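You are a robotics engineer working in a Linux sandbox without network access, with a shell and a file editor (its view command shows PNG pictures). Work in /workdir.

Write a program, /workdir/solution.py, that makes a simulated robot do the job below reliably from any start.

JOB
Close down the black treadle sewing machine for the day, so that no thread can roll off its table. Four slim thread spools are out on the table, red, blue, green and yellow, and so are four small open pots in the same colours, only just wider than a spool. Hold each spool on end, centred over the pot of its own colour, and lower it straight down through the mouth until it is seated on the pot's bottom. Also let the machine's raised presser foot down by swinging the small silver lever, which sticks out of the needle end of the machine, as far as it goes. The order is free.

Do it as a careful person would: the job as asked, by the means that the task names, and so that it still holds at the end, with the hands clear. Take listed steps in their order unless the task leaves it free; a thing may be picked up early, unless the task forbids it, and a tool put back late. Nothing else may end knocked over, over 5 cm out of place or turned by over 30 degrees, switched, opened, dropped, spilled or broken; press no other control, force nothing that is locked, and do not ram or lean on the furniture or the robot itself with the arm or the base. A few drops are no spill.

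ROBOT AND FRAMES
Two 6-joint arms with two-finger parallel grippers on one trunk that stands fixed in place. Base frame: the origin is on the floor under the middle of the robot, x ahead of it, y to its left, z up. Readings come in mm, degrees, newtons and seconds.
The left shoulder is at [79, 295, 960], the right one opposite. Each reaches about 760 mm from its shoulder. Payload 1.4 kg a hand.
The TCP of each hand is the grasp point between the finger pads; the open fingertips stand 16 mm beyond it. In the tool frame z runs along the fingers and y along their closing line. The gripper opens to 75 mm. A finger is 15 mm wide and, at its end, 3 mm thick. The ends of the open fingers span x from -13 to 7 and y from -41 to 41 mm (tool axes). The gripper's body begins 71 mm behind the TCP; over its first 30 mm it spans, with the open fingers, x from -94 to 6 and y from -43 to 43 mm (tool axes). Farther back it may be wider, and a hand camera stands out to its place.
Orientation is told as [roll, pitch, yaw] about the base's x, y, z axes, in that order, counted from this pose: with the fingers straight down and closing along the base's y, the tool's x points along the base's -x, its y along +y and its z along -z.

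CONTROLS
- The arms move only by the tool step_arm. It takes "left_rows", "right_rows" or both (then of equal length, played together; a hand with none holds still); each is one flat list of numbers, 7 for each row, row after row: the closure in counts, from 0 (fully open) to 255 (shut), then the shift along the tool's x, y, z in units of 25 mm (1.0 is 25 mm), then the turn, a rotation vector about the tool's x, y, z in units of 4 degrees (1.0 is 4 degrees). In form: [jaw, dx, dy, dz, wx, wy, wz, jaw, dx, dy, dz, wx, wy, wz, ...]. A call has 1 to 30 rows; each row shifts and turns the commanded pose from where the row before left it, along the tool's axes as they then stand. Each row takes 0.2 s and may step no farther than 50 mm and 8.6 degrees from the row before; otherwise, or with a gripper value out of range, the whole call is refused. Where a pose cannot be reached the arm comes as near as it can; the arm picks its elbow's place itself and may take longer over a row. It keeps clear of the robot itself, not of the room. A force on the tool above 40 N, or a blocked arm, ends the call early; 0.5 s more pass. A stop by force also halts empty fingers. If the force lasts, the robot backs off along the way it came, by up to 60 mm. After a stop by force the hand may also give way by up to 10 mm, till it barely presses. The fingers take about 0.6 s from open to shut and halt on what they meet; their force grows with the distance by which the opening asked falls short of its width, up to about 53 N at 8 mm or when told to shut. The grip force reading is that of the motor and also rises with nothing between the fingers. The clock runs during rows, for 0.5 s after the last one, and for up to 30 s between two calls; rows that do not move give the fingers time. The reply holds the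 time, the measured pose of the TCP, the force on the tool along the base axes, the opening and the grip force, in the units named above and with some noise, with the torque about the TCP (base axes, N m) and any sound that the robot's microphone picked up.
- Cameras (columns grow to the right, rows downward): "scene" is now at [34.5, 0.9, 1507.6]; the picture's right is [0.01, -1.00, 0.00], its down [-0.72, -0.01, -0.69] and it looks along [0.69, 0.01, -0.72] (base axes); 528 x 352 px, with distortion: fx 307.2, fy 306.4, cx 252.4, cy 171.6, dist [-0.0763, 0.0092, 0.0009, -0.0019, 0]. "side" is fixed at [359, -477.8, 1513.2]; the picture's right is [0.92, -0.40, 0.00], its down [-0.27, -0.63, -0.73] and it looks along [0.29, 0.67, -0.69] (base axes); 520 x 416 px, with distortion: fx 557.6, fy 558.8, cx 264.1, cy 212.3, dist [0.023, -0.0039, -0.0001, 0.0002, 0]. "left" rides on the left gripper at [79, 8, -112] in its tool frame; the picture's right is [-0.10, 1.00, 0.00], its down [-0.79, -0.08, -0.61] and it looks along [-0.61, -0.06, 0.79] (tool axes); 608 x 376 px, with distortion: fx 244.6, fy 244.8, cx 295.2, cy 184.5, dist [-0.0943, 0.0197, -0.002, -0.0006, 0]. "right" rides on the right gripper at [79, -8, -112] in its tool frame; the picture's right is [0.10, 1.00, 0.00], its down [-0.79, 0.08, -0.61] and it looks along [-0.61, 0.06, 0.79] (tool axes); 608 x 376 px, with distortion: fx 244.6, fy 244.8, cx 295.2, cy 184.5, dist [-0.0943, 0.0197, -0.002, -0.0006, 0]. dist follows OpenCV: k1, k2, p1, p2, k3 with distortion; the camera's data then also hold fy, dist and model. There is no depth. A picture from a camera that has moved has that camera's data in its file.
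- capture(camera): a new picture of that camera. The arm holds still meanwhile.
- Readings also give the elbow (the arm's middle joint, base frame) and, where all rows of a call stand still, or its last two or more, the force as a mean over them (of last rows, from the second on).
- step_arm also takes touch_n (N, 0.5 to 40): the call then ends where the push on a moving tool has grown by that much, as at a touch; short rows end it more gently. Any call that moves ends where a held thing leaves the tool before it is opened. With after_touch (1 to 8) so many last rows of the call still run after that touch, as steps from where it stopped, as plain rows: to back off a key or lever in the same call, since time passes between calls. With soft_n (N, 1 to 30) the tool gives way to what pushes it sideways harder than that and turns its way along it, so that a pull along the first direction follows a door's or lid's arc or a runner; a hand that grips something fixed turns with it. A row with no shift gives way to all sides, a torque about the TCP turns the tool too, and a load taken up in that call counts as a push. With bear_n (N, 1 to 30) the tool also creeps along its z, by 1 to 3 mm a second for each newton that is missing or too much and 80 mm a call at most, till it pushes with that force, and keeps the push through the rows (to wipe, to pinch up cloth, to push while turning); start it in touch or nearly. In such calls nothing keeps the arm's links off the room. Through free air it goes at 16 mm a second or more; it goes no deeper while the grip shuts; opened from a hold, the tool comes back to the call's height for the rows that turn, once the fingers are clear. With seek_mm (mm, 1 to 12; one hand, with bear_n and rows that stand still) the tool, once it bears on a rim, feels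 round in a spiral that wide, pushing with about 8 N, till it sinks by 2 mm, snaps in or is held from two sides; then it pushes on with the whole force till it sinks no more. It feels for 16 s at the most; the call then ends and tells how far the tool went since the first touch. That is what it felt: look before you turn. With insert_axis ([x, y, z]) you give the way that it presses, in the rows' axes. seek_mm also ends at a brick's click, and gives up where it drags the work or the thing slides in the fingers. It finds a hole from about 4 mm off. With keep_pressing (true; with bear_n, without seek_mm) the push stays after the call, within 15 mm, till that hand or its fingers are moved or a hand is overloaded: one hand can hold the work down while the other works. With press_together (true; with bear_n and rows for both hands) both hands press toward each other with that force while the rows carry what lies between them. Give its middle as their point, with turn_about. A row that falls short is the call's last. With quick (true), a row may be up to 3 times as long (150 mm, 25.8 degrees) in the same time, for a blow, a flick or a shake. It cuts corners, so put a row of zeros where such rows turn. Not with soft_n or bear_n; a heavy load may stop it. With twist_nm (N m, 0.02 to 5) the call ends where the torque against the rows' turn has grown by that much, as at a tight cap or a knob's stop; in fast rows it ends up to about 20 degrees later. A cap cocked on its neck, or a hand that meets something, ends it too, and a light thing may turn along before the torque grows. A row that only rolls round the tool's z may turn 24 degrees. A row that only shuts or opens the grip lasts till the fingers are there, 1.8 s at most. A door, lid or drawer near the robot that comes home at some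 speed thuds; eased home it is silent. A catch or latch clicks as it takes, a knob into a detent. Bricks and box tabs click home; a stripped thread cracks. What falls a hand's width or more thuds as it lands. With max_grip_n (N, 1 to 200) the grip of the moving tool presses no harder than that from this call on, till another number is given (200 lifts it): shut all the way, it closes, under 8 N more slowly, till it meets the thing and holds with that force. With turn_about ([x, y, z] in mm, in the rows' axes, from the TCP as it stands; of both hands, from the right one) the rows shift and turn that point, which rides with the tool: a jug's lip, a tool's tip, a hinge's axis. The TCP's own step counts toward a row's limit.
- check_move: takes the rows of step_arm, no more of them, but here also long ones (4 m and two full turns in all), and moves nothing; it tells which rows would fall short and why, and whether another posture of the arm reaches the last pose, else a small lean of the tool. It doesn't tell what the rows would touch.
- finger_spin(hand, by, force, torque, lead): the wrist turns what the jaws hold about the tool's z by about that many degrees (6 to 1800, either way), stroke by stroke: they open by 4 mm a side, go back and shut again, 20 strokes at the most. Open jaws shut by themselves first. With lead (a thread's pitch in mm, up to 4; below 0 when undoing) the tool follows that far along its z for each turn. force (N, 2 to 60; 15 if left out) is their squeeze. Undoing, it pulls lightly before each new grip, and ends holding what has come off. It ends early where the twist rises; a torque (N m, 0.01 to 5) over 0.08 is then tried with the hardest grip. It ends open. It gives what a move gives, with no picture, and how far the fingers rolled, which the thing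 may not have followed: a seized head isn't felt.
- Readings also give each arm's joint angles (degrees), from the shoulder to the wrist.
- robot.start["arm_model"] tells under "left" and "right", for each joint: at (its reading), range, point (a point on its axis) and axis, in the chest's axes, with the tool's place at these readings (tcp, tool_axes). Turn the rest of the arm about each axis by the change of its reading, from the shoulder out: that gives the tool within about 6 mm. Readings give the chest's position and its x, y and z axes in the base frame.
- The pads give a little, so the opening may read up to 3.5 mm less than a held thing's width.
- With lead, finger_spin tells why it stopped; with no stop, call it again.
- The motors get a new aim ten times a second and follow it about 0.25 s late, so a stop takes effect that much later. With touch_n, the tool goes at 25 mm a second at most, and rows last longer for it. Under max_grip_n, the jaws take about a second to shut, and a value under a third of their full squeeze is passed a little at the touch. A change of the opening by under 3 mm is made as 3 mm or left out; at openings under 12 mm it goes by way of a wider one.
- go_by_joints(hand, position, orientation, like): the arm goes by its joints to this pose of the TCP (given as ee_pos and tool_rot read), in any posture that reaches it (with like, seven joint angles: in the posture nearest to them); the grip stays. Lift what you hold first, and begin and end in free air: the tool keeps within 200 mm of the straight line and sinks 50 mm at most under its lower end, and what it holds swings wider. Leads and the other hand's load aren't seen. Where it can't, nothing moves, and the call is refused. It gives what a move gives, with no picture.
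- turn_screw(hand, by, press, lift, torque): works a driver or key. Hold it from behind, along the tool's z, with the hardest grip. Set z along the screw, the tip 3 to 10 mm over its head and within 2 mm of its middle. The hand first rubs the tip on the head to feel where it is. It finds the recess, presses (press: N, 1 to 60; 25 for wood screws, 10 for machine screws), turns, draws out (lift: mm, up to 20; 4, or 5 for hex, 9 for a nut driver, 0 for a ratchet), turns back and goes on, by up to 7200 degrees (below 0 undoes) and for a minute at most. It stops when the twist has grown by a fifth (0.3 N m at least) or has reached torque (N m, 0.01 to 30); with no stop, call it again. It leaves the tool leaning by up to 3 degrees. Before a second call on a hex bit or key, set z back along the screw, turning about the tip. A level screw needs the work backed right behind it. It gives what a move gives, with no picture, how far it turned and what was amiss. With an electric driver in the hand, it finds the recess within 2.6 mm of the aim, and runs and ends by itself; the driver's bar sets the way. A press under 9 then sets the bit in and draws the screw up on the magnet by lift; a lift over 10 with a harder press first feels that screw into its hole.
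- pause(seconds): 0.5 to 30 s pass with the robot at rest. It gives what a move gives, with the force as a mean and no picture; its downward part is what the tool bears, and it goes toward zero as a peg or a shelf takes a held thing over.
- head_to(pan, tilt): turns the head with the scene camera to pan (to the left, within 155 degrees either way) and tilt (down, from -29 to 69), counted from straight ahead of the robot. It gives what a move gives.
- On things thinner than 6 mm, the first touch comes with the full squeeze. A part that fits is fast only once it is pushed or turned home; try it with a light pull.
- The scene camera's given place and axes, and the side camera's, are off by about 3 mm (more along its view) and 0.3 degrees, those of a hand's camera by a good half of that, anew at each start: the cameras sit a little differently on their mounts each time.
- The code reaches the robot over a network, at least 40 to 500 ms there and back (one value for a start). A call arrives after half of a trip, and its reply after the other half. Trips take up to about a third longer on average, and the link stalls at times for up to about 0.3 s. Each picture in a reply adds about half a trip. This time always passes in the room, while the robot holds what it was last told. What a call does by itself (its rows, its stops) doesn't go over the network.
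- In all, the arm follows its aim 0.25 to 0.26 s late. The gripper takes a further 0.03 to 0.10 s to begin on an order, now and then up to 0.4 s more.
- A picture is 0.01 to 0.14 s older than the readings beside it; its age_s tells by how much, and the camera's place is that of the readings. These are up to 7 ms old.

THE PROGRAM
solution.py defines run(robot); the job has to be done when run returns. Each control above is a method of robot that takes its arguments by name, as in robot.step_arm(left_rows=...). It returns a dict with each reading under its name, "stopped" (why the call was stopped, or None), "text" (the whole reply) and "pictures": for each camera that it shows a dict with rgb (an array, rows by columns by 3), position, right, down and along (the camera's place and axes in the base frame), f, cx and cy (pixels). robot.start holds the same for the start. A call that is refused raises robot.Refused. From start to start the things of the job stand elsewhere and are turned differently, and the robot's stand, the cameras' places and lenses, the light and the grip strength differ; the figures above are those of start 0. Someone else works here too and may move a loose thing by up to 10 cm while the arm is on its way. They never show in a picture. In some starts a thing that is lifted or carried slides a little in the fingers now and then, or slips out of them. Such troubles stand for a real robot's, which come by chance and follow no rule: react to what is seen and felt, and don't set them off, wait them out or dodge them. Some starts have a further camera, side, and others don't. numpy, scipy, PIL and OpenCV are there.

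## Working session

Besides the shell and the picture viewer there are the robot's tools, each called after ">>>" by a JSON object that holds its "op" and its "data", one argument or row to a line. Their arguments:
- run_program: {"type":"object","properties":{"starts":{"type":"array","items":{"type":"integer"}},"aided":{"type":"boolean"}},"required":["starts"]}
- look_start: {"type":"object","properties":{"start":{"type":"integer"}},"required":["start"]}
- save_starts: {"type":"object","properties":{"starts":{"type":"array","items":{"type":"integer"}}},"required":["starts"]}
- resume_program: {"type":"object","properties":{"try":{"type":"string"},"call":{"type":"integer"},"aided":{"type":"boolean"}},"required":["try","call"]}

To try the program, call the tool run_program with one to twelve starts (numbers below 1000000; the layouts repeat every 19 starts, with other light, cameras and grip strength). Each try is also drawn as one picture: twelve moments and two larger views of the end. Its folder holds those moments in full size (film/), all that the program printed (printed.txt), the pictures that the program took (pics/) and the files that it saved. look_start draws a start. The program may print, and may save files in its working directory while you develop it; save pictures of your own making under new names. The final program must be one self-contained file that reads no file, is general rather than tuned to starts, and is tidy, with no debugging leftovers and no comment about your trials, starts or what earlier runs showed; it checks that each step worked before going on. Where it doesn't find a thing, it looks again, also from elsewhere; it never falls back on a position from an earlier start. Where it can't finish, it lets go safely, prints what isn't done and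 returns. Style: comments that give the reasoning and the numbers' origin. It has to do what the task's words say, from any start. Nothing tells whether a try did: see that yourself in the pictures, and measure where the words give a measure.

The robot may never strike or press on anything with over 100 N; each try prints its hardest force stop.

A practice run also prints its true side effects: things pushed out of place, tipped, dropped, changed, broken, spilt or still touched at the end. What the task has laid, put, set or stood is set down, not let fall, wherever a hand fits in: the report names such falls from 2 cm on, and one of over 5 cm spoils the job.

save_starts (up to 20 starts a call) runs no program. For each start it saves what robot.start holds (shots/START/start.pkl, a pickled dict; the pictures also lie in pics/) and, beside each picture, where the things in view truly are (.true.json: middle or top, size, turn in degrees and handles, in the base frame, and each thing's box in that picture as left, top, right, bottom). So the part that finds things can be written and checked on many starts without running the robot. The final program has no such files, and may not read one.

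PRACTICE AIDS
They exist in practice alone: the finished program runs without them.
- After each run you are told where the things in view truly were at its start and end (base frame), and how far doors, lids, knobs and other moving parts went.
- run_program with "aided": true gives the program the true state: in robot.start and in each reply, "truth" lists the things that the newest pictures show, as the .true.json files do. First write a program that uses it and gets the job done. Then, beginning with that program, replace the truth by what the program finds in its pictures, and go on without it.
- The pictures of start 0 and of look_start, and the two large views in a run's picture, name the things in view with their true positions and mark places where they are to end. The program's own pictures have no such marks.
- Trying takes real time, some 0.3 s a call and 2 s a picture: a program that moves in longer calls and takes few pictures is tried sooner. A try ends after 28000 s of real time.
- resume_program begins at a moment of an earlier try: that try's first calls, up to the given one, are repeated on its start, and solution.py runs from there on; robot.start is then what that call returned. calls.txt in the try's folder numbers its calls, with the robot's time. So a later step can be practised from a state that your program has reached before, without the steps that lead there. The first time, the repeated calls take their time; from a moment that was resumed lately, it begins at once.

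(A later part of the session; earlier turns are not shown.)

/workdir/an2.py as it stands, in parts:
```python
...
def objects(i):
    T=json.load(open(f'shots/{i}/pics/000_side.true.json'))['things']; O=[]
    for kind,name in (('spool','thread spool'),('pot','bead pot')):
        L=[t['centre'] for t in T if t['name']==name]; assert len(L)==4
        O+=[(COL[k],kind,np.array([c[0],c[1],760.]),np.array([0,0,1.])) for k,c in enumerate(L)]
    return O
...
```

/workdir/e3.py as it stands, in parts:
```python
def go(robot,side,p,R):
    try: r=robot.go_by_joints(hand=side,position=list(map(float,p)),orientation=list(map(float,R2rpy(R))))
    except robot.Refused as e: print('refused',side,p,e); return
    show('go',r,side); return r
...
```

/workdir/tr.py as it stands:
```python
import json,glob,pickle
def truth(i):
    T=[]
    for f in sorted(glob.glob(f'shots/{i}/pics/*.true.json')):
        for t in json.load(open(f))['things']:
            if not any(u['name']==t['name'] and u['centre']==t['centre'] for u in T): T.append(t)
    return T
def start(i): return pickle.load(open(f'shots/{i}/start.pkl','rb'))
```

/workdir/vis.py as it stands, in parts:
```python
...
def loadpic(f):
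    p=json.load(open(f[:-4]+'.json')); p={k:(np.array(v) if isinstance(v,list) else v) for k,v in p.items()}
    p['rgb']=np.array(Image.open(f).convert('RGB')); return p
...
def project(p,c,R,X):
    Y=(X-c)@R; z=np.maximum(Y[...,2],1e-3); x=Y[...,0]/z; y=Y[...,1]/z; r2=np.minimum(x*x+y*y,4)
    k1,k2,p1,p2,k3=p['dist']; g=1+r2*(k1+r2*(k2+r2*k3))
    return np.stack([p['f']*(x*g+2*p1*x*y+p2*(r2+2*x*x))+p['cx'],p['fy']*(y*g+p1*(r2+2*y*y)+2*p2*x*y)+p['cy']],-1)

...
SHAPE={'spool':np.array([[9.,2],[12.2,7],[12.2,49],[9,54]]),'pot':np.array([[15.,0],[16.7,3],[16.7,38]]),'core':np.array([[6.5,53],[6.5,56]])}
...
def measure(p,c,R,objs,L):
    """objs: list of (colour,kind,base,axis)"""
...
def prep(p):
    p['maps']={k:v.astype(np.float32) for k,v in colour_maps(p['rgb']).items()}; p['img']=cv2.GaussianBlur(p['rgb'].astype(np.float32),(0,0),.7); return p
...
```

View /workdir/v/a.png

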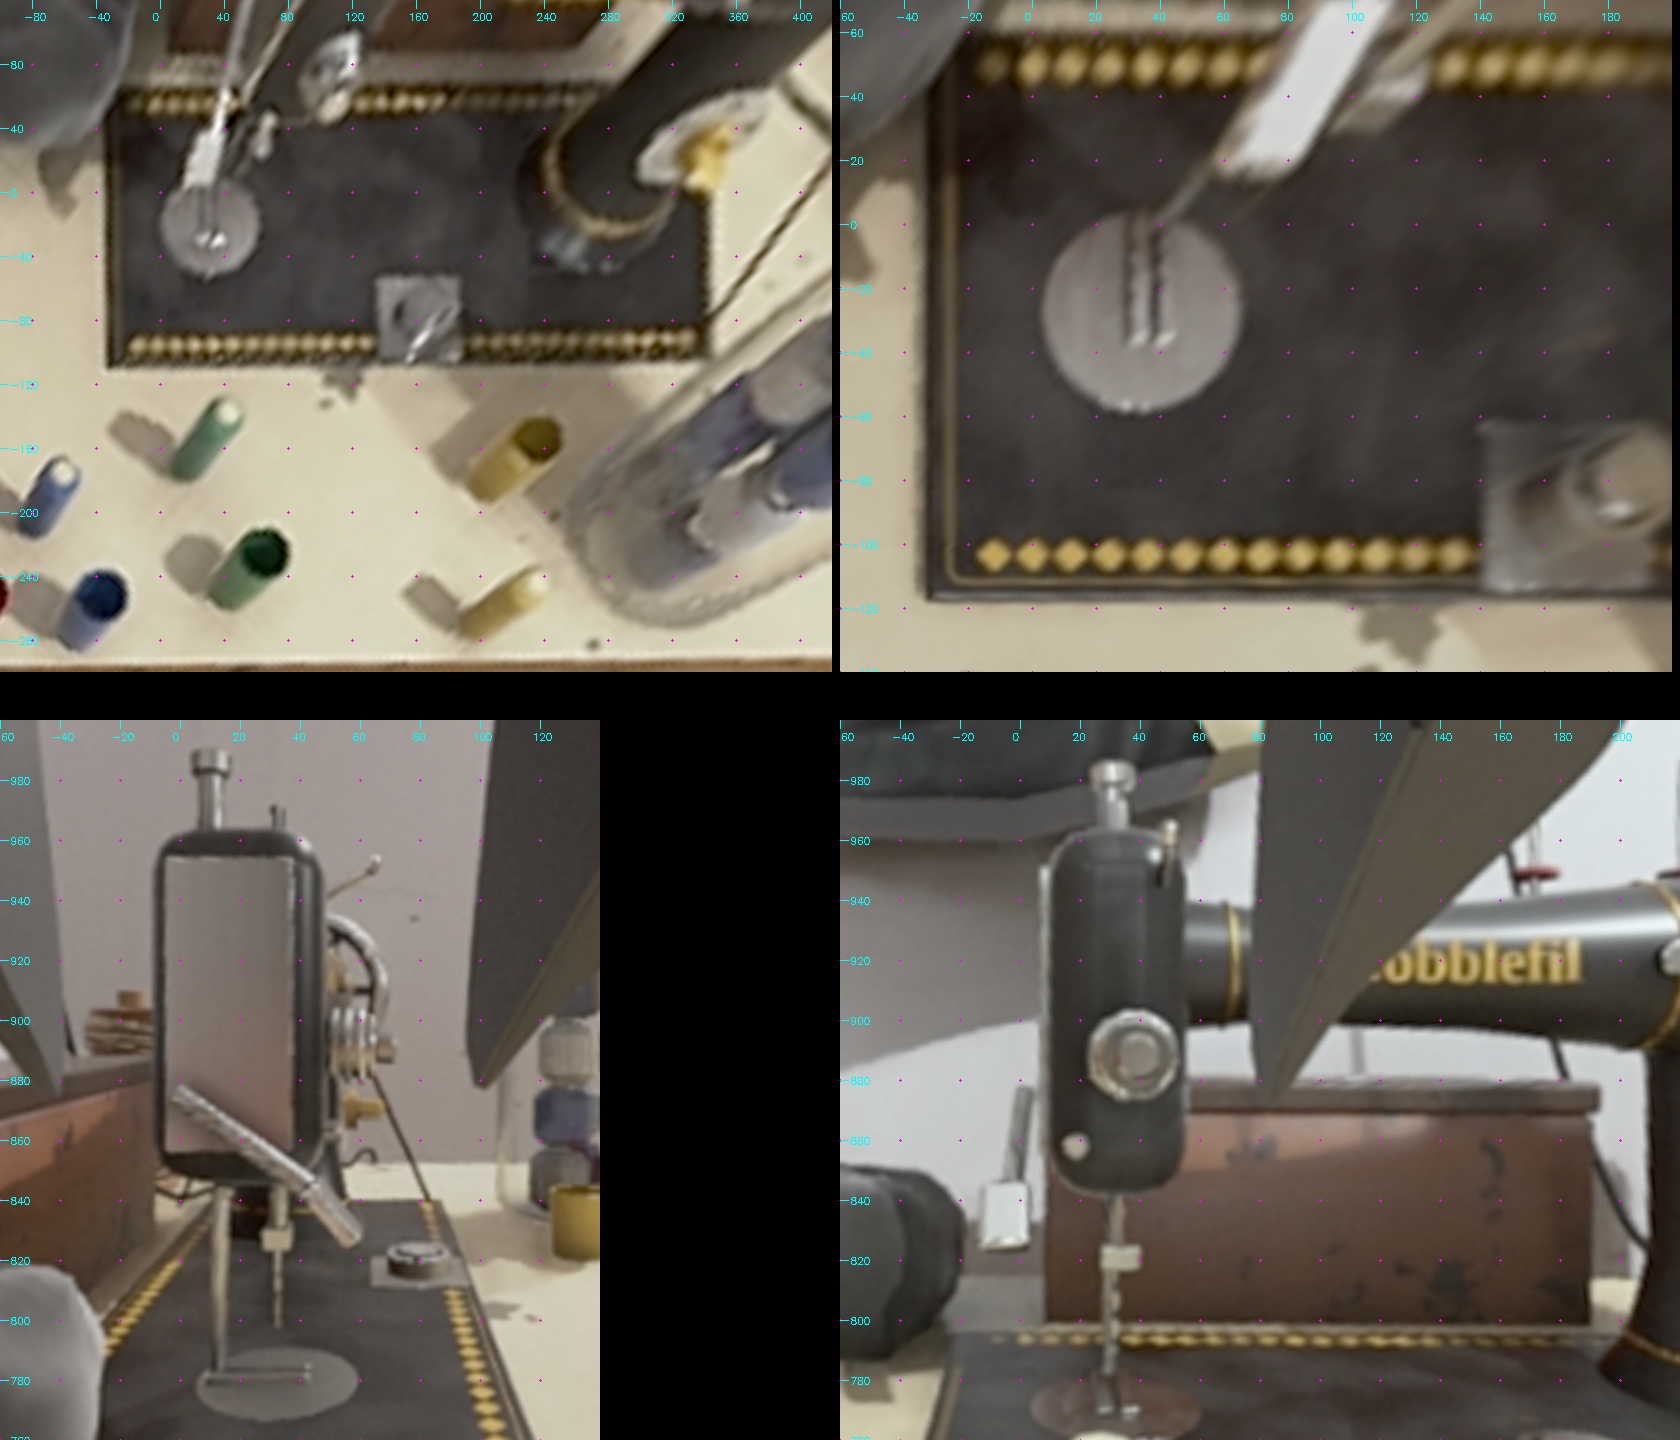

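```bash
cd /workdir
cat > an5.py <<'E'
from an2 import *; import vis
def fe2(img,member,uv,n,L):
    t=np.arange(-L-6,L+6.01,.5); Q=uv[:,None]+t[None,:,None]*n[:,None]
    mx,my=Q[...,0].astype(np.float32),Q[...,1].astype(np.float32)
    I=cv2.remap(img,mx,my,cv2.INTER_CUBIC,borderMode=cv2.BORDER_REPLICATE); m=cv2.remap(member,mx,my,cv2.INTER_LINEAR,borderMode=cv2.BORDER_REPLICATE)
    k=np.arange(12,len(t)-12)
    ins=np.max([m[:,k-j] for j in INS],0); out=np.mean([m[:,k+j] for j in (3,4,5,6)],0)
    g=np.zeros(m.shape,np.float32); g[:,1:-1]=np.linalg.norm(I[:,2:]-I[:,:-2],axis=2)
    sharp=np.clip(g[:,k]-SH*(g[:,k-4]+g[:,k+4]),0,None)
    peak=(g[:,k]>=g[:,k-1])&(g[:,k]>g[:,k+1])
    q=np.clip(ins-out,0,1); sc=q*np.sqrt(sharp)*peak*(g[:,k]>GM)*np.exp(-.5*(t[k]/(PW*L))**2); j=sc.argmax(1); r=np.arange(len(uv)); kk=k[j]
    a,b,c=g[r,kk-1],g[r,kk],g[r,kk+1]; d=t[kk]+.25*(a-c)/np.minimum(a-2*b+c,-1e-6)
    return d,np.where(sc[r,j]>0,q[r,j],0)
D=pickle.load(open('an2.pkl','rb')); P=[prep(loadpic(d[2])) for d in D]
def evaluate(name):
    rows=[];tot=0; H=np.zeros((14+32,)*2); gg=np.zeros(46); RR=[]
    for d,p in zip(D,P):
        O=objects(d[0]); c,R=d[6],d[7]; M=measure(p,c,R,O,3); tot+=sum(m['tot'] for m in M); Js=[];rs=[]
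        for m in M:
            if not len(m['d']): continue
            o=O[m['i']]; X=m['X']; f=lambda c,R,X:((project(p,c,R,X)-m['e'])*m['n']).sum(1); r=f(c,R,X); J=np.zeros((len(r),52))
            for k in range(3):
                e=np.eye(3)[k]; J[:,k]=(f(c+e*.01,R,X)-r)/.01; J[:,3+k]=(f(c,Rot.from_rotvec(e*1e-5).as_matrix()@R,X)-r)/1e-5
            rad=(X-o[2])*[1,1,0]; rad/=np.linalg.norm(rad,axis=1)[:,None]; dr=(f(c,R,X+rad*.01)-r)/.01; off=6 if o[1]=='spool' else 14
            for ii,w in ((m['i0'],1-m['w'][:,0]),(m['i1'],m['w'][:,0])):
                J[np.arange(len(r)),off+2*(ii//24)]+=w*dr; J[np.arange(len(r)),off+2*(ii//24)+1]+=w*-J[:,2]
            b=20+(d[0]//4)*16+2*m['i']; J[:,b]=-J[:,0]; J[:,b+1]=-J[:,1]
            Js.append(J); rs.append(r)
        rows.append((np.vstack(Js),np.concatenate(rs)))
    W=[1/(1+(r/1.)**2) for J,r in rows]
    for it in range(5):
        H=np.diag([1/1.**2]*14+[1/.3**2]*32)*4.; gg=np.zeros(46); S=[]
        for (J,r),w in zip(rows,W):
            A=J.T@(J*w[:,None]); b=J.T@(w*r); Ai=np.linalg.inv(A[:6,:6]+np.diag([.01]*3+[100]*3)); H+=A[6:,6:]-A[6:,:6]@Ai@A[:6,6:]; gg+=b[6:]-A[6:,:6]@Ai@b[:6]; S.append((Ai,A,b))
        x=-np.linalg.solve(H,gg); RR=[]
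        for (J,r),(Ai,A,b) in zip(rows,S): RR.append(r+J@np.r_[-Ai@(b[:6]+A[:6,6:]@x),x])
        W=[1/(1+(r/.6)**2) for r in RR]
    r=np.concatenate(RR); np.set_printoptions(precision=2)
    print(name,'found %.2f med %.2f <.7px %.2f >1.5px %.3f'%(len(r)/tot,np.median(abs(r)),(abs(r)<.7).sum()/tot,(abs(r)>1.5).mean()),(SHAPE['spool'].ravel()+x[:8]),(SHAPE['pot'].ravel()+x[8:14]))
    return x
evaluate('old')
vis.find_edges=fe2
for INS,SH,GM,PW in (((3,5,7),0,4,9),((3,6,9,12),0,4,9),((3,6,9,12),.5,4,9),((3,6,9,12),.5,4,.7),((3,6,9,12),.5,8,.7),((3,6,9,12),.5,2,.7)):
    x=evaluate(str((INS,SH,GM,PW)))
for it in range(3):
    SHAPE['spool']+=x[:8].reshape(-1,2); SHAPE['pot']+=x[8:14].reshape(-1,2); GM=4; x=evaluate('iter')
E
python3 an5.py
```

```text
old found 0.76 med 0.29 <.7px 0.59 >1.5px 0.065 [ 9.61  3.33 12.    6.34 12.1  49.99  9.06 53.7 ] [15.32  0.32 15.32  1.32 16.4  38.16]
((3, 5, 7), 0, 4, 9) found 0.86 med 0.28 <.7px 0.68 >1.5px 0.059 [ 9.44  3.05 12.06  6.42 12.26 50.09  9.21 53.7 ] [15.29  0.39 15.43  1.19 16.46 38.27]
((3, 6, 9, 12), 0, 4, 9) found 0.90 med 0.28 <.7px 0.71 >1.5px 0.072 [ 9.4   2.91 12.07  6.35 12.3  50.14  9.29 53.6 ] [15.29  0.45 15.65  1.28 16.45 38.37]
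((3, 6, 9, 12), 0.5, 4, 9) found 0.89 med 0.29 <.7px 0.71 >1.5px 0.070 [ 9.45  2.99 12.07  6.33 12.3  50.1   9.3  53.58] [15.25  0.39 15.73  1.37 16.44 38.33]
((3, 6, 9, 12), 0.5, 4, 0.7) found 0.89 med 0.28 <.7px 0.72 >1.5px 0.054 [ 9.46  2.98 12.08  6.34 12.3  50.06  9.3  53.56] [15.3   0.43 15.77  1.39 16.43 38.32]
((3, 6, 9, 12), 0.5, 8, 0.7) found 0.87 med 0.28 <.7px 0.71 >1.5px 0.052 [ 9.46  2.93 12.09  6.31 12.3  50.08  9.3  53.57] [15.33  0.47 15.77  1.38 16.43 38.35]
((3, 6, 9, 12), 0.5, 2, 0.7) found 0.90 med 0.28 <.7px 0.72 >1.5px 0.056 [ 9.46  2.98 12.07  6.35 12.3  50.06  9.3  53.57] [15.3   0.42 15.77  1.39 16.43 38.31]
iter found 0.90 med 0.27 <.7px 0.73 >1.5px 0.049 [ 9.47  3.31 12.07  6.33 12.3  50.33  9.41 53.5 ] [15.42  0.6  15.59  0.73 16.43 38.37]
iter found 0.90 med 0.26 <.7px 0.73 >1.5px 0.048 [ 9.42  3.35 12.07  6.33 12.29 50.38  9.49 53.45] [15.51  0.64 15.55  0.75 16.43 38.36]
iter found 0.90 med 0.26 <.7px 0.73 >1.5px 0.047 [ 9.3   3.36 12.07  6.39 12.29 50.45  9.59 53.4 ] [15.54  0.77 15.54  0.56 16.43 38.43]
```

```bash
mkdir -p /workdir/src; cd /workdir; cat > src/a_geometry.py <<'E'
"""Put four thread spools into their pots and let the sewing machine's presser foot down.

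The arms' readings are some millimetres and degrees off, and a spool has only about 2.5 mm of
play in its pot. So one Kalman filter holds the places of the things together with the errors
of the arms and cameras, and every picture corrects it by the outlines of the things in view.
The arms move in short legs with a look after each. Units are mm, degrees and newtons.
"""
import itertools

import cv2
import numpy as np

UP = np.array([0.0, 0.0, 1.0])

# ---------------------------------------------------------------------------- the things
# Sizes measured on the things themselves. Round things are given as rings (radius, height).
TABLE = 760.0
COLOURS = ("red", "blue", "green", "yellow")
SPOOL_R, SPOOL_H = 12.5, 56.0
POT_R, POT_H, POT_FLOOR = 17.0, 38.0, 4.0
RINGS = {
    "spool": np.array([[9.4, 3.0], [12.2, 6.2], [12.2, 50.2], [9.4, 53.5]]),  # the thread
    "core": np.array([[6.5, 53.0], [6.5, 56.0]]),                             # its pale tube
    "pot": np.array([[15.5, 0.6], [16.45, 38.3]]),
}
MOUTH_R = 15.2
JAR_R, JAR_MOUTH_R, JAR_H = 63.0, 50.0, 254.0

# The machine's frame lies on the table under the lever's pivot: x runs along the machine to
# the hand wheel, y to its back. Boxes are (lowest corner, highest corner).
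BED_X, BED_Y, BED_H = (-33.0, 343.0), (-117.0, 63.0), 3.0
GOLD_ROWS_Y = (-103.0, 49.0)
MACHINE_BOXES = np.array([
    [[-33, -117, 0], [343, 63, 12]],     # bed, with the bobbin on its slide
    [[8, -52, 0], [55, 8, 230]],         # head and needle
    [[16, -78, 112], [50, -52, 200]],    # tension knob and take-up arm
    [[55, -55, 130], [400, 10, 235]],    # arm and hand wheel
    [[235, -75, 0], [345, 30, 200]],     # pillar and stitch dial
    [[-15, -76, 60], [4, 5, 135]],       # the lever's sweep
], float)


class Trouble(Exception):
    """A step did not work; the text says what was seen or felt."""


# ---------------------------------------------------------------------------- poses
def unit(v):
    return v / (np.linalg.norm(v, axis=-1, keepdims=True) + 1e-12)


def ramp(x, low, high):
    return np.clip((x - low) / (high - low), 0, 1)


def turn(vector):
    """Rotation matrix of a rotation vector in degrees."""
    return cv2.Rodrigues(np.radians(np.asarray(vector, float)))[0]


def frame(position, rotation=np.eye(3)):
    pose = np.eye(4)
    pose[:3, :3], pose[:3, 3] = rotation, position
    return pose


def inverse(pose):
    return frame(-pose[:3, :3].T @ pose[:3, 3], pose[:3, :3].T)


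def twist(v):
    """Pose of a shift and a rotation vector."""
    return frame(v[:3], turn(v[3:]))


def untwist(pose):
    r = pose[:3, :3]
    sine = np.array([r[2, 1] - r[1, 2], r[0, 2] - r[2, 0], r[1, 0] - r[0, 1]]) / 2
    angle = np.arctan2(np.linalg.norm(sine), (np.trace(r) - 1) / 2)
    return np.r_[pose[:3, 3], np.degrees(angle) * sine / max(np.linalg.norm(sine), 1e-15)]


def apply(pose, points):
    return points @ pose[:3, :3].T + pose[:3, 3]


def shifted(pose, by):
    return frame(pose[:3, 3] + by, pose[:3, :3])


def turn_onto(a, b):
    """The least rotation that takes direction a to direction b."""
    axis = np.cross(a, b)
    return turn(unit(axis) * np.degrees(np.arctan2(np.linalg.norm(axis), a @ b)))


def jacobian(function, x, columns):
    base = function(x)
    result = np.zeros((len(base), len(x)))
    for k in columns:
        nudged = x.copy()
        nudged[k] += 1e-3
        result[:, k] = (function(nudged) - base) / 1e-3
    return base, result


FINGERS_DOWN = np.diag([-1.0, 1.0, -1.0])


def hand_axes(yaw, pitch):
    """Tool axes with the closing line level and the fingers raised by pitch towards yaw."""
    return turn([0, 0, yaw]) @ turn([0, -pitch, 0]) @ FINGERS_DOWN


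def hand_points(side, opening):
    """Points over the hand's surface in the tool frame, by part, for this opening."""
    def box(xs, ys, zs):
        return np.array(list(itertools.product(xs, ys, zs)), float)

    def finger(sign):  # a wedge, 3 mm thick at its end and 25 mm thick at its root
        return np.vstack([
            box(np.linspace(7, -10 - 60 * t, 2 + int(3 * t)),
                sign * (opening / 2 + np.array([0, 3 + 22 * t])), [16 - 76 * t])
            for t in np.linspace(0, 1, 8)])

    lens = np.array([79, 8 if side == "left" else -8, -112])
    return {
        "finger": finger(1), "other finger": finger(-1),
        "body": box(np.linspace(-94, 6, 5), np.linspace(-43, 43, 5), (-66, -101)),
        "wrist": box((-90, -44, -10), (-36, 0, 36), (-135, -170, -210, -250)),
        "camera": lens + box((-10, 8, 26), (-18, 0, 18), (-26, -8, 10)),
    }
E
cat > src/b_arm.py <<'E'


# ---------------------------------------------------------------------------- the arms
class Arm:
    """Kinematics of one arm, and moves by joint angles as they are read."""

    # Link sizes from robot.start["arm_model"].
    SHOULDER, UPPER, FORE, FORE_RISE, WRIST, HAND, HAND_OFFSET = 20, 264, 245, 60, 74, 166.4, 44
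    JOINTS = [0, 1, 3, 4, 5, 6]  # the readings hold a seventh joint that is not there

    def __init__(self, robot, side):
        self.robot, self.side = robot, side
        self.sign = 1 if side == "left" else -1
        self.base = np.array(robot.start["chest position"]) + [60, 300 * self.sign, 0]
        self.limits = np.array(robot.start["arm_model"][side]["range"])[self.JOINTS]
        # Friction: a joint comes to rest this far short of its command (moving down, moving
        # up). Measured in small steps, and kept up to date from every free move.
        self.lead = np.array([[-0.28, -0.9, -0.5, -0.5, -0.45, -0.3],
                              [0.28, 0.72, 0.48, 0.42, 0.45, 0.3]])
        self.jaw = 0
        self.read(robot.start)
        self.command = self.q.copy()
        self.mount = inverse(self.fk(self.q)) @ picture_pose(robot.start["pictures"][side])

    def fk(self, q):
        q = np.radians(q)
        out = np.array([np.cos(q[0]), -self.sign * np.sin(q[0]), 0])
        left = np.array([-out[1], out[0], 0])

        def dipped(angle):
            return np.cos(angle) * out - np.sin(angle) * UP

        dip = q[1] + q[2] - np.pi / 2
        along, across = dipped(dip + q[3]), dipped(dip + q[3] - np.pi / 2)
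        wrist = (self.base + self.SHOULDER * out + self.UPPER * dipped(q[1] - np.pi / 2)
                 + self.FORE * dipped(dip) + self.FORE_RISE * dipped(dip - np.pi / 2)
                 + self.WRIST * along)
        z = np.sin(q[4]) * along - self.sign * np.cos(q[4]) * left
        level = np.sin(q[4]) * left + self.sign * np.cos(q[4]) * along
        y = np.cos(q[5]) * level - self.sign * np.sin(q[5]) * across
        x = -np.cos(q[5]) * across - self.sign * np.sin(q[5]) * level
        return frame(wrist + self.HAND * z + self.HAND_OFFSET * x, np.array([x, y, z]).T)

    def ik(self, pose):
        """Joint angles with the elbow up; beyond its reach the arm is laid straight."""
        x, y, z = pose[:3, :3].T
        wrist = pose[:3, 3] - self.HAND * z - self.HAND_OFFSET * x - self.base
        azimuth = np.arctan2(wrist[1], wrist[0])
        out = np.array([np.cos(azimuth), np.sin(azimuth), 0])
        left = np.array([-out[1], out[0], 0])
        along = unit(z - (z @ left) * left)
        across = (along @ out) * UP - along[2] * out
        level = left * (z @ along) - along * (z @ left)
        reach = wrist - self.WRIST * along - self.SHOULDER * out
        span, fore = np.linalg.norm(reach), np.hypot(self.FORE, self.FORE_RISE)
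        bend = np.arccos(np.clip((span ** 2 - self.UPPER ** 2 - fore ** 2)
                                 / (2 * self.UPPER * fore), -1, 1))
        shoulder = (np.arctan2(reach @ out, reach[2])
                    - np.arctan2(fore * np.sin(bend), self.UPPER + fore * np.cos(bend)))
        elbow = bend + np.arctan2(self.FORE_RISE, self.FORE)
        return np.degrees([
            -self.sign * azimuth, shoulder, elbow,
            np.arctan2(-along[2], along @ out) - shoulder - elbow + np.pi / 2,
            np.pi / 2 + self.sign * np.arcsin(z @ left),
            self.sign * np.arctan2(-y @ across, y @ level)])

    def slack(self, q):
        """Degrees left to the nearest joint stop, or to an elbow too straight to steer."""
        return min((q - self.limits[:, 0]).min(), (self.limits[:, 1] - q).min(), q[2] - 22)

    def read(self, reply):
        roll, pitch, yaw = reply[self.side + "_tool_rot"]
        axes = turn([0, 0, yaw]) @ turn([0, pitch, 0]) @ turn([roll, 0, 0]) @ FINGERS_DOWN
        self.q = self.ik(frame(reply[self.side + "_ee_pos"], axes))
        self.opening = reply[self.side + "_grip_width"]
        self.force = np.array(reply.get(self.side + "_mean force")
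                              or reply[self.side + "_wrist_force"])

    def send(self, commands, **options):
        """Play these joint commands, one a row. Returns why the call was stopped, or None."""
        for first in range(0, len(commands), 30):
            rows, last = [], self.fk(self.command)
            for q in commands[first:first + 30]:
                pose = self.fk(q)
                step = untwist(inverse(last) @ pose) / [25, 25, 25, 4, 4, 4]
                rows += [self.jaw] + step.tolist()
                last = pose
            reply = self.robot.step_arm(**{self.side + "_rows": rows}, **options)
            self.read(reply)
            if reply["stopped"]:
                self.command = self.q.copy()
                return reply["stopped"]
            self.command = q
        return None

    def follow(self, path, free=True, **options):
        """Go through these joint angles, with each command ahead by the joint's friction."""
        commands, command, last = [], self.command, self.q
        way, start = np.zeros(6), self.q
        for q in path:
            moves = abs(q - last) > 0.04  # less than that is lost in the joint's stick and slip
            way = np.where(moves, np.sign(q - last), way)
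            command = np.where(moves, q + np.where(way > 0, self.lead[1], self.lead[0]), command)
            last = np.where(moves, q, last)
            commands.append(command)
        stopped = self.send(commands + [command], **options)
        if free and not stopped:
            for j in np.flatnonzero(way * (self.q - start) > 0.15):
                side = int(way[j] > 0)
                self.lead[side, j] += 0.4 * (self.command[j] - self.q[j] - self.lead[side, j])
        return stopped

    def grip(self, opening, force=None):
        """Set the opening in mm; with a force, shut on what is there (about a second)."""
        self.jaw = int(round(255 * (1 - opening / 75)))
        options = {"max_grip_n": force} if force else {}
        return self.send([self.command] * (7 if force else 3), **options)
E
cat > src/c_picture.py <<'E'


# ---------------------------------------------------------------------------- pictures
def picture_pose(data):
    u, _, vt = np.linalg.svd(np.array([data["right"], data["down"], data["along"]], float).T)
    return frame(data["position"], u @ vt)


def ring_points(rings):
    angles = np.linspace(0, 2 * np.pi, 24, endpoint=False)
    return np.array([[r * np.cos(a), r * np.sin(a), h] for r, h in rings for a in angles])


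SHAPES = {kind: ring_points(rings) for kind, rings in RINGS.items()}


class Picture:
    """One picture with its lens, and maps of how well each pixel has each colour."""

    def __init__(self, data):
        self.data, self.pose = data, picture_pose(data)
        rgb = np.asarray(data["rgb"], np.float32)
        self.height, self.width = rgb.shape[:2]
        self.rgb = cv2.GaussianBlur(rgb, (0, 0), 0.7)
        # Log ratios of the channels hardly change with light and shade. The limits lie between
        # the cream table (0.05, -0.2), the greys (0, 0) and the palest faces of the things.
        logs = np.log(self.rgb + 8)
        a, b = logs[..., 0] - logs[..., 1], logs[..., 2] - logs[..., 1]
        self.maps = {
            "red": ramp(a, 0.25, 0.45) * ramp(a + b, 0.05, 0.25),
            "blue": ramp(b - a, 0.12, 0.3) * ramp(b, 0.03, 0.13),
            "green": ramp(-a, 0.05, 0.17) * ramp(-b, -0.16, -0.06),
            "yellow": ramp(-b, 0.33, 0.5) * ramp(-a, -0.42, -0.3) * ramp(a, -0.12, -0.02),
            "dark": -logs.mean(axis=2),
        }

    def project(self, points):
        """Pixels of points in the camera's frame; those far outside the view go to (-99, -99)."""
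        z = np.maximum(points[..., 2], 1.0)
        x, y = points[..., 0] / z, points[..., 1] / z
        r2 = x * x + y * y
        k1, k2, p1, p2, k3 = self.data.get("dist", np.zeros(5))
        gain = 1 + r2 * (k1 + r2 * (k2 + r2 * k3))
        u = self.data["f"] * (x * gain + 2 * p1 * x * y + p2 * (r2 + 2 * x * x)) + self.data["cx"]
        v = (self.data.get("fy", self.data["f"])
             * (y * gain + p1 * (r2 + 2 * y * y) + 2 * p2 * x * y) + self.data["cy"])
        return np.where((r2 < 9)[..., None], np.stack([u, v], -1), -99.0)

    @staticmethod
    def sample(image, pixels, smooth=cv2.INTER_LINEAR):
        """Values at an array (rows, columns, 2) of pixels; zero outside the picture."""
        return cv2.remap(image, pixels.astype(np.float32), None, smooth)

    def cover(self, points):
        """Mask of the convex hull of points in the camera's frame."""
        mask = np.zeros((self.height, self.width), np.uint8)
        pixels = self.project(points)
        pixels = pixels[pixels[:, 0] != -99]
        if len(pixels) > 2:
            cv2.fillConvexPoly(mask, cv2.convexHull(pixels.round().astype(np.int32)), 1)
        return mask

    def outline(self, pose, kind):
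        """Points along the silhouette of a round thing, in its frame, and their normals."""
        points = SHAPES[kind]
        pixels = self.project(apply(pose, points))
        if (pixels[:, 0] == -99).any():
            return np.zeros((0, 3)), np.zeros((0, 2))
        hull = cv2.convexHull(pixels.astype(np.float32), returnPoints=False)[:, 0]
        sides = pixels[np.roll(hull, -1)] - pixels[hull]
        ends = np.r_[0, np.cumsum(np.linalg.norm(sides, axis=1) + 1e-9)]
        along = np.arange(0, ends[-1], max(1.5, ends[-1] / 120))
        k = np.searchsorted(ends, along, "right") - 1
        part = ((along - ends[k]) / (ends[k + 1] - ends[k]))[:, None]
        return (points[hull[k]] * (1 - part) + points[np.roll(hull, -1)[k]] * part,
                unit(sides[k, ::-1] * [1, -1]))

    def curve(self, pose, points, tangents, outward):
        """Normals in the picture of a fixed edge, given by points in the thing's frame."""
        pixels = self.project(apply(pose, points))
        normals = unit(self.project(apply(pose, points + tangents)) - pixels)[:, ::-1] * [1, -1]
        away = self.project(apply(pose, points + outward)) - pixels
        return points, normals * np.sign((normals * away).sum(axis=1))[:, None]

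    def edges(self, colour, pixels, normals, reach):
        """Offset along each normal of the sharp edge where the colour ends; nan for none."""
        t = np.arange(-reach - 6, reach + 6.01, 0.5)
        lines = pixels[:, None] + t[None, :, None] * normals[:, None]
        rgb = self.sample(self.rgb, lines, cv2.INTER_CUBIC)
        member = self.sample(self.maps[colour], lines)
        k = np.arange(12, len(t) - 12)
        # A glossy side pales towards its rim, so the colour is sought up to 6 px inside.
        drop = np.clip(np.max([member[:, k - j] for j in (3, 6, 9, 12)], axis=0)
                       - np.mean([member[:, k + j] for j in (3, 4, 5, 6)], axis=0), 0, 1)
        slope = np.zeros(member.shape)
        slope[:, 1:-1] = np.linalg.norm(rgb[:, 2:] - rgb[:, :-2], axis=2)
        peak = (slope[:, k] >= slope[:, k - 1]) & (slope[:, k] > slope[:, k + 1])
        sharp = np.clip(slope[:, k] - (slope[:, k - 4] + slope[:, k + 4]) / 2, 0, None)
        score = (drop * np.sqrt(sharp) * peak * (slope[:, k] > 4) * (drop > 0.35)
                 * np.exp(-(t[k] / reach) ** 2))
        row, best = np.arange(len(pixels)), k[score.argmax(axis=1)]
        a, b, c = (slope[row, best + j] for j in (-1, 0, 1))
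        offset = t[best] + 0.25 * (a - c) / np.minimum(a - 2 * b + c, -1e-6)
        return np.where(score.max(axis=1) > 0, offset, np.nan)

    def match(self, kind, colour, feet, axes, clear):
        """For many guesses of a thing's foot and axis in the camera's frame: by how much more
        the colour lies just inside the silhouette than just outside (1 at best), and the share
        of the silhouette that is in clear view."""
        (_, low), (end_r, high) = RINGS[kind][0], RINGS[kind][-1]
        radius = RINGS[kind][:, 0].max()
        view = feet + axes * (low + high) / 2
        margin = np.maximum(2.2, 1.3 * np.linalg.norm(view, axis=1) / self.data["f"])
        side = unit(np.cross(axes, view))
        up = unit(np.cross(view, side))
        back = np.cross(side, axes) * np.sign((np.cross(side, axes) * up).sum(axis=1))[:, None]
        # Each row: the point as multiples of side, back and axis, its normal of side and up.
        arc = np.radians([35, 65, 90, 115, 145])
        table = np.array(
            [[s * radius, 0, h, s, 0] for s in (-1, 1) for h in np.linspace(low + 4, high - 4, 5)]
            + [[end_r * np.cos(a), s * end_r * np.sin(a), h, np.cos(a), s * np.sin(a)]
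               for s, h in ((-1, low), (1, high)) for a in arc])
        points = feet[:, None] + table[:, :3] @ np.stack([side, back, axes], 1)
        normals = table[:, 3:] @ np.stack([side, up], 1) * margin[:, None, None]
        inside, outside = self.project(points - normals), self.project(points + normals)
        shown = self.sample(clear, inside) * self.sample(clear, outside)
        gain = self.sample(self.maps[colour], inside) - self.sample(self.maps[colour], outside)
        return (gain * shown).sum(axis=1) / (shown.sum(axis=1) + 2), shown.mean(axis=1)

    def overhead(self, camera, image, xs, ys, z):
        """The image laid out on the level plane at height z, with x along its rows."""
        x, y = np.meshgrid(xs, ys)
        points = np.stack([x, y, np.full(x.shape, z)], -1)
        return self.sample(image, self.project(apply(inverse(camera), points)))
E
cat > t1.py <<'E'
exec(''.join(open(f'src/{n}.py').read() for n in ('a_geometry','b_arm','c_picture')))
import tr,kin
class Rb: start=tr.start(0)
for s in('left','right'):
    a=Arm(Rb,s); k=kin.Arm(Rb.start,s); print(a.q.round(2),Rb.start[s+'_joint angles'],a.mount.round(2)[:3,3])
    q=np.array([20,50,60,30,70,40.]); T=a.fk(q); p,R=k.fk(np.insert(q,2,0)); print(abs(T[:3,3]-p).max(),abs(T[:3,:3]-R).max(),a.ik(T))
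E
python3 t1.py
```

```text
[14.65 11.35 87.34 81.22 90.44 14.65] [14.6, 11.4, 0.0, 87.4, 81.2, 90.4, 14.6] [  79.11    7.68 -111.93]
0.026239274599220153 0.0001832818791357993 [20. 50. 60. 30. 70. 40.]
[43.69 16.34 81.14 82.39 89.57 43.59] [43.7, 16.4, 0.0, 81.2, 82.3, 89.6, 43.6] [  79.21   -7.57 -113.08]
0.06592637258130551 0.00011117913764908255 [20. 50. 60. 30. 70. 40.]
```

```bash
cd /workdir; cat > t2.py <<'E'
exec(''.join(open(f'src/{n}.py').read() for n in ('a_geometry','b_arm','c_picture')))
import pickle,vis,kin
np.set_printoptions(precision=3,suppress=True)
D=pickle.load(open('an2.pkl','rb'))
for s in ('left','right'):
    M=np.array([inverse(frame(d[4],d[5]))@picture_pose(vis.loadpic(d[2])) for d in D if d[1]==s]); print(M.mean(0).round(4),M.std(0)[:3,3])
E
python3 t2.py
```

```text
[[  -0.097   -0.787   -0.609   79.316]
 [   0.995   -0.077   -0.059    7.702]
 [  -0.      -0.612    0.791 -112.138]
 [   0.       0.       0.       1.   ]] [0.171 0.189 0.178]
[[   0.098   -0.787   -0.609   78.831]
 [   0.995    0.077    0.061   -7.634]
 [  -0.001   -0.612    0.791 -112.928]
 [   0.       0.       0.       1.   ]] [0.213 0.201 0.154]
```

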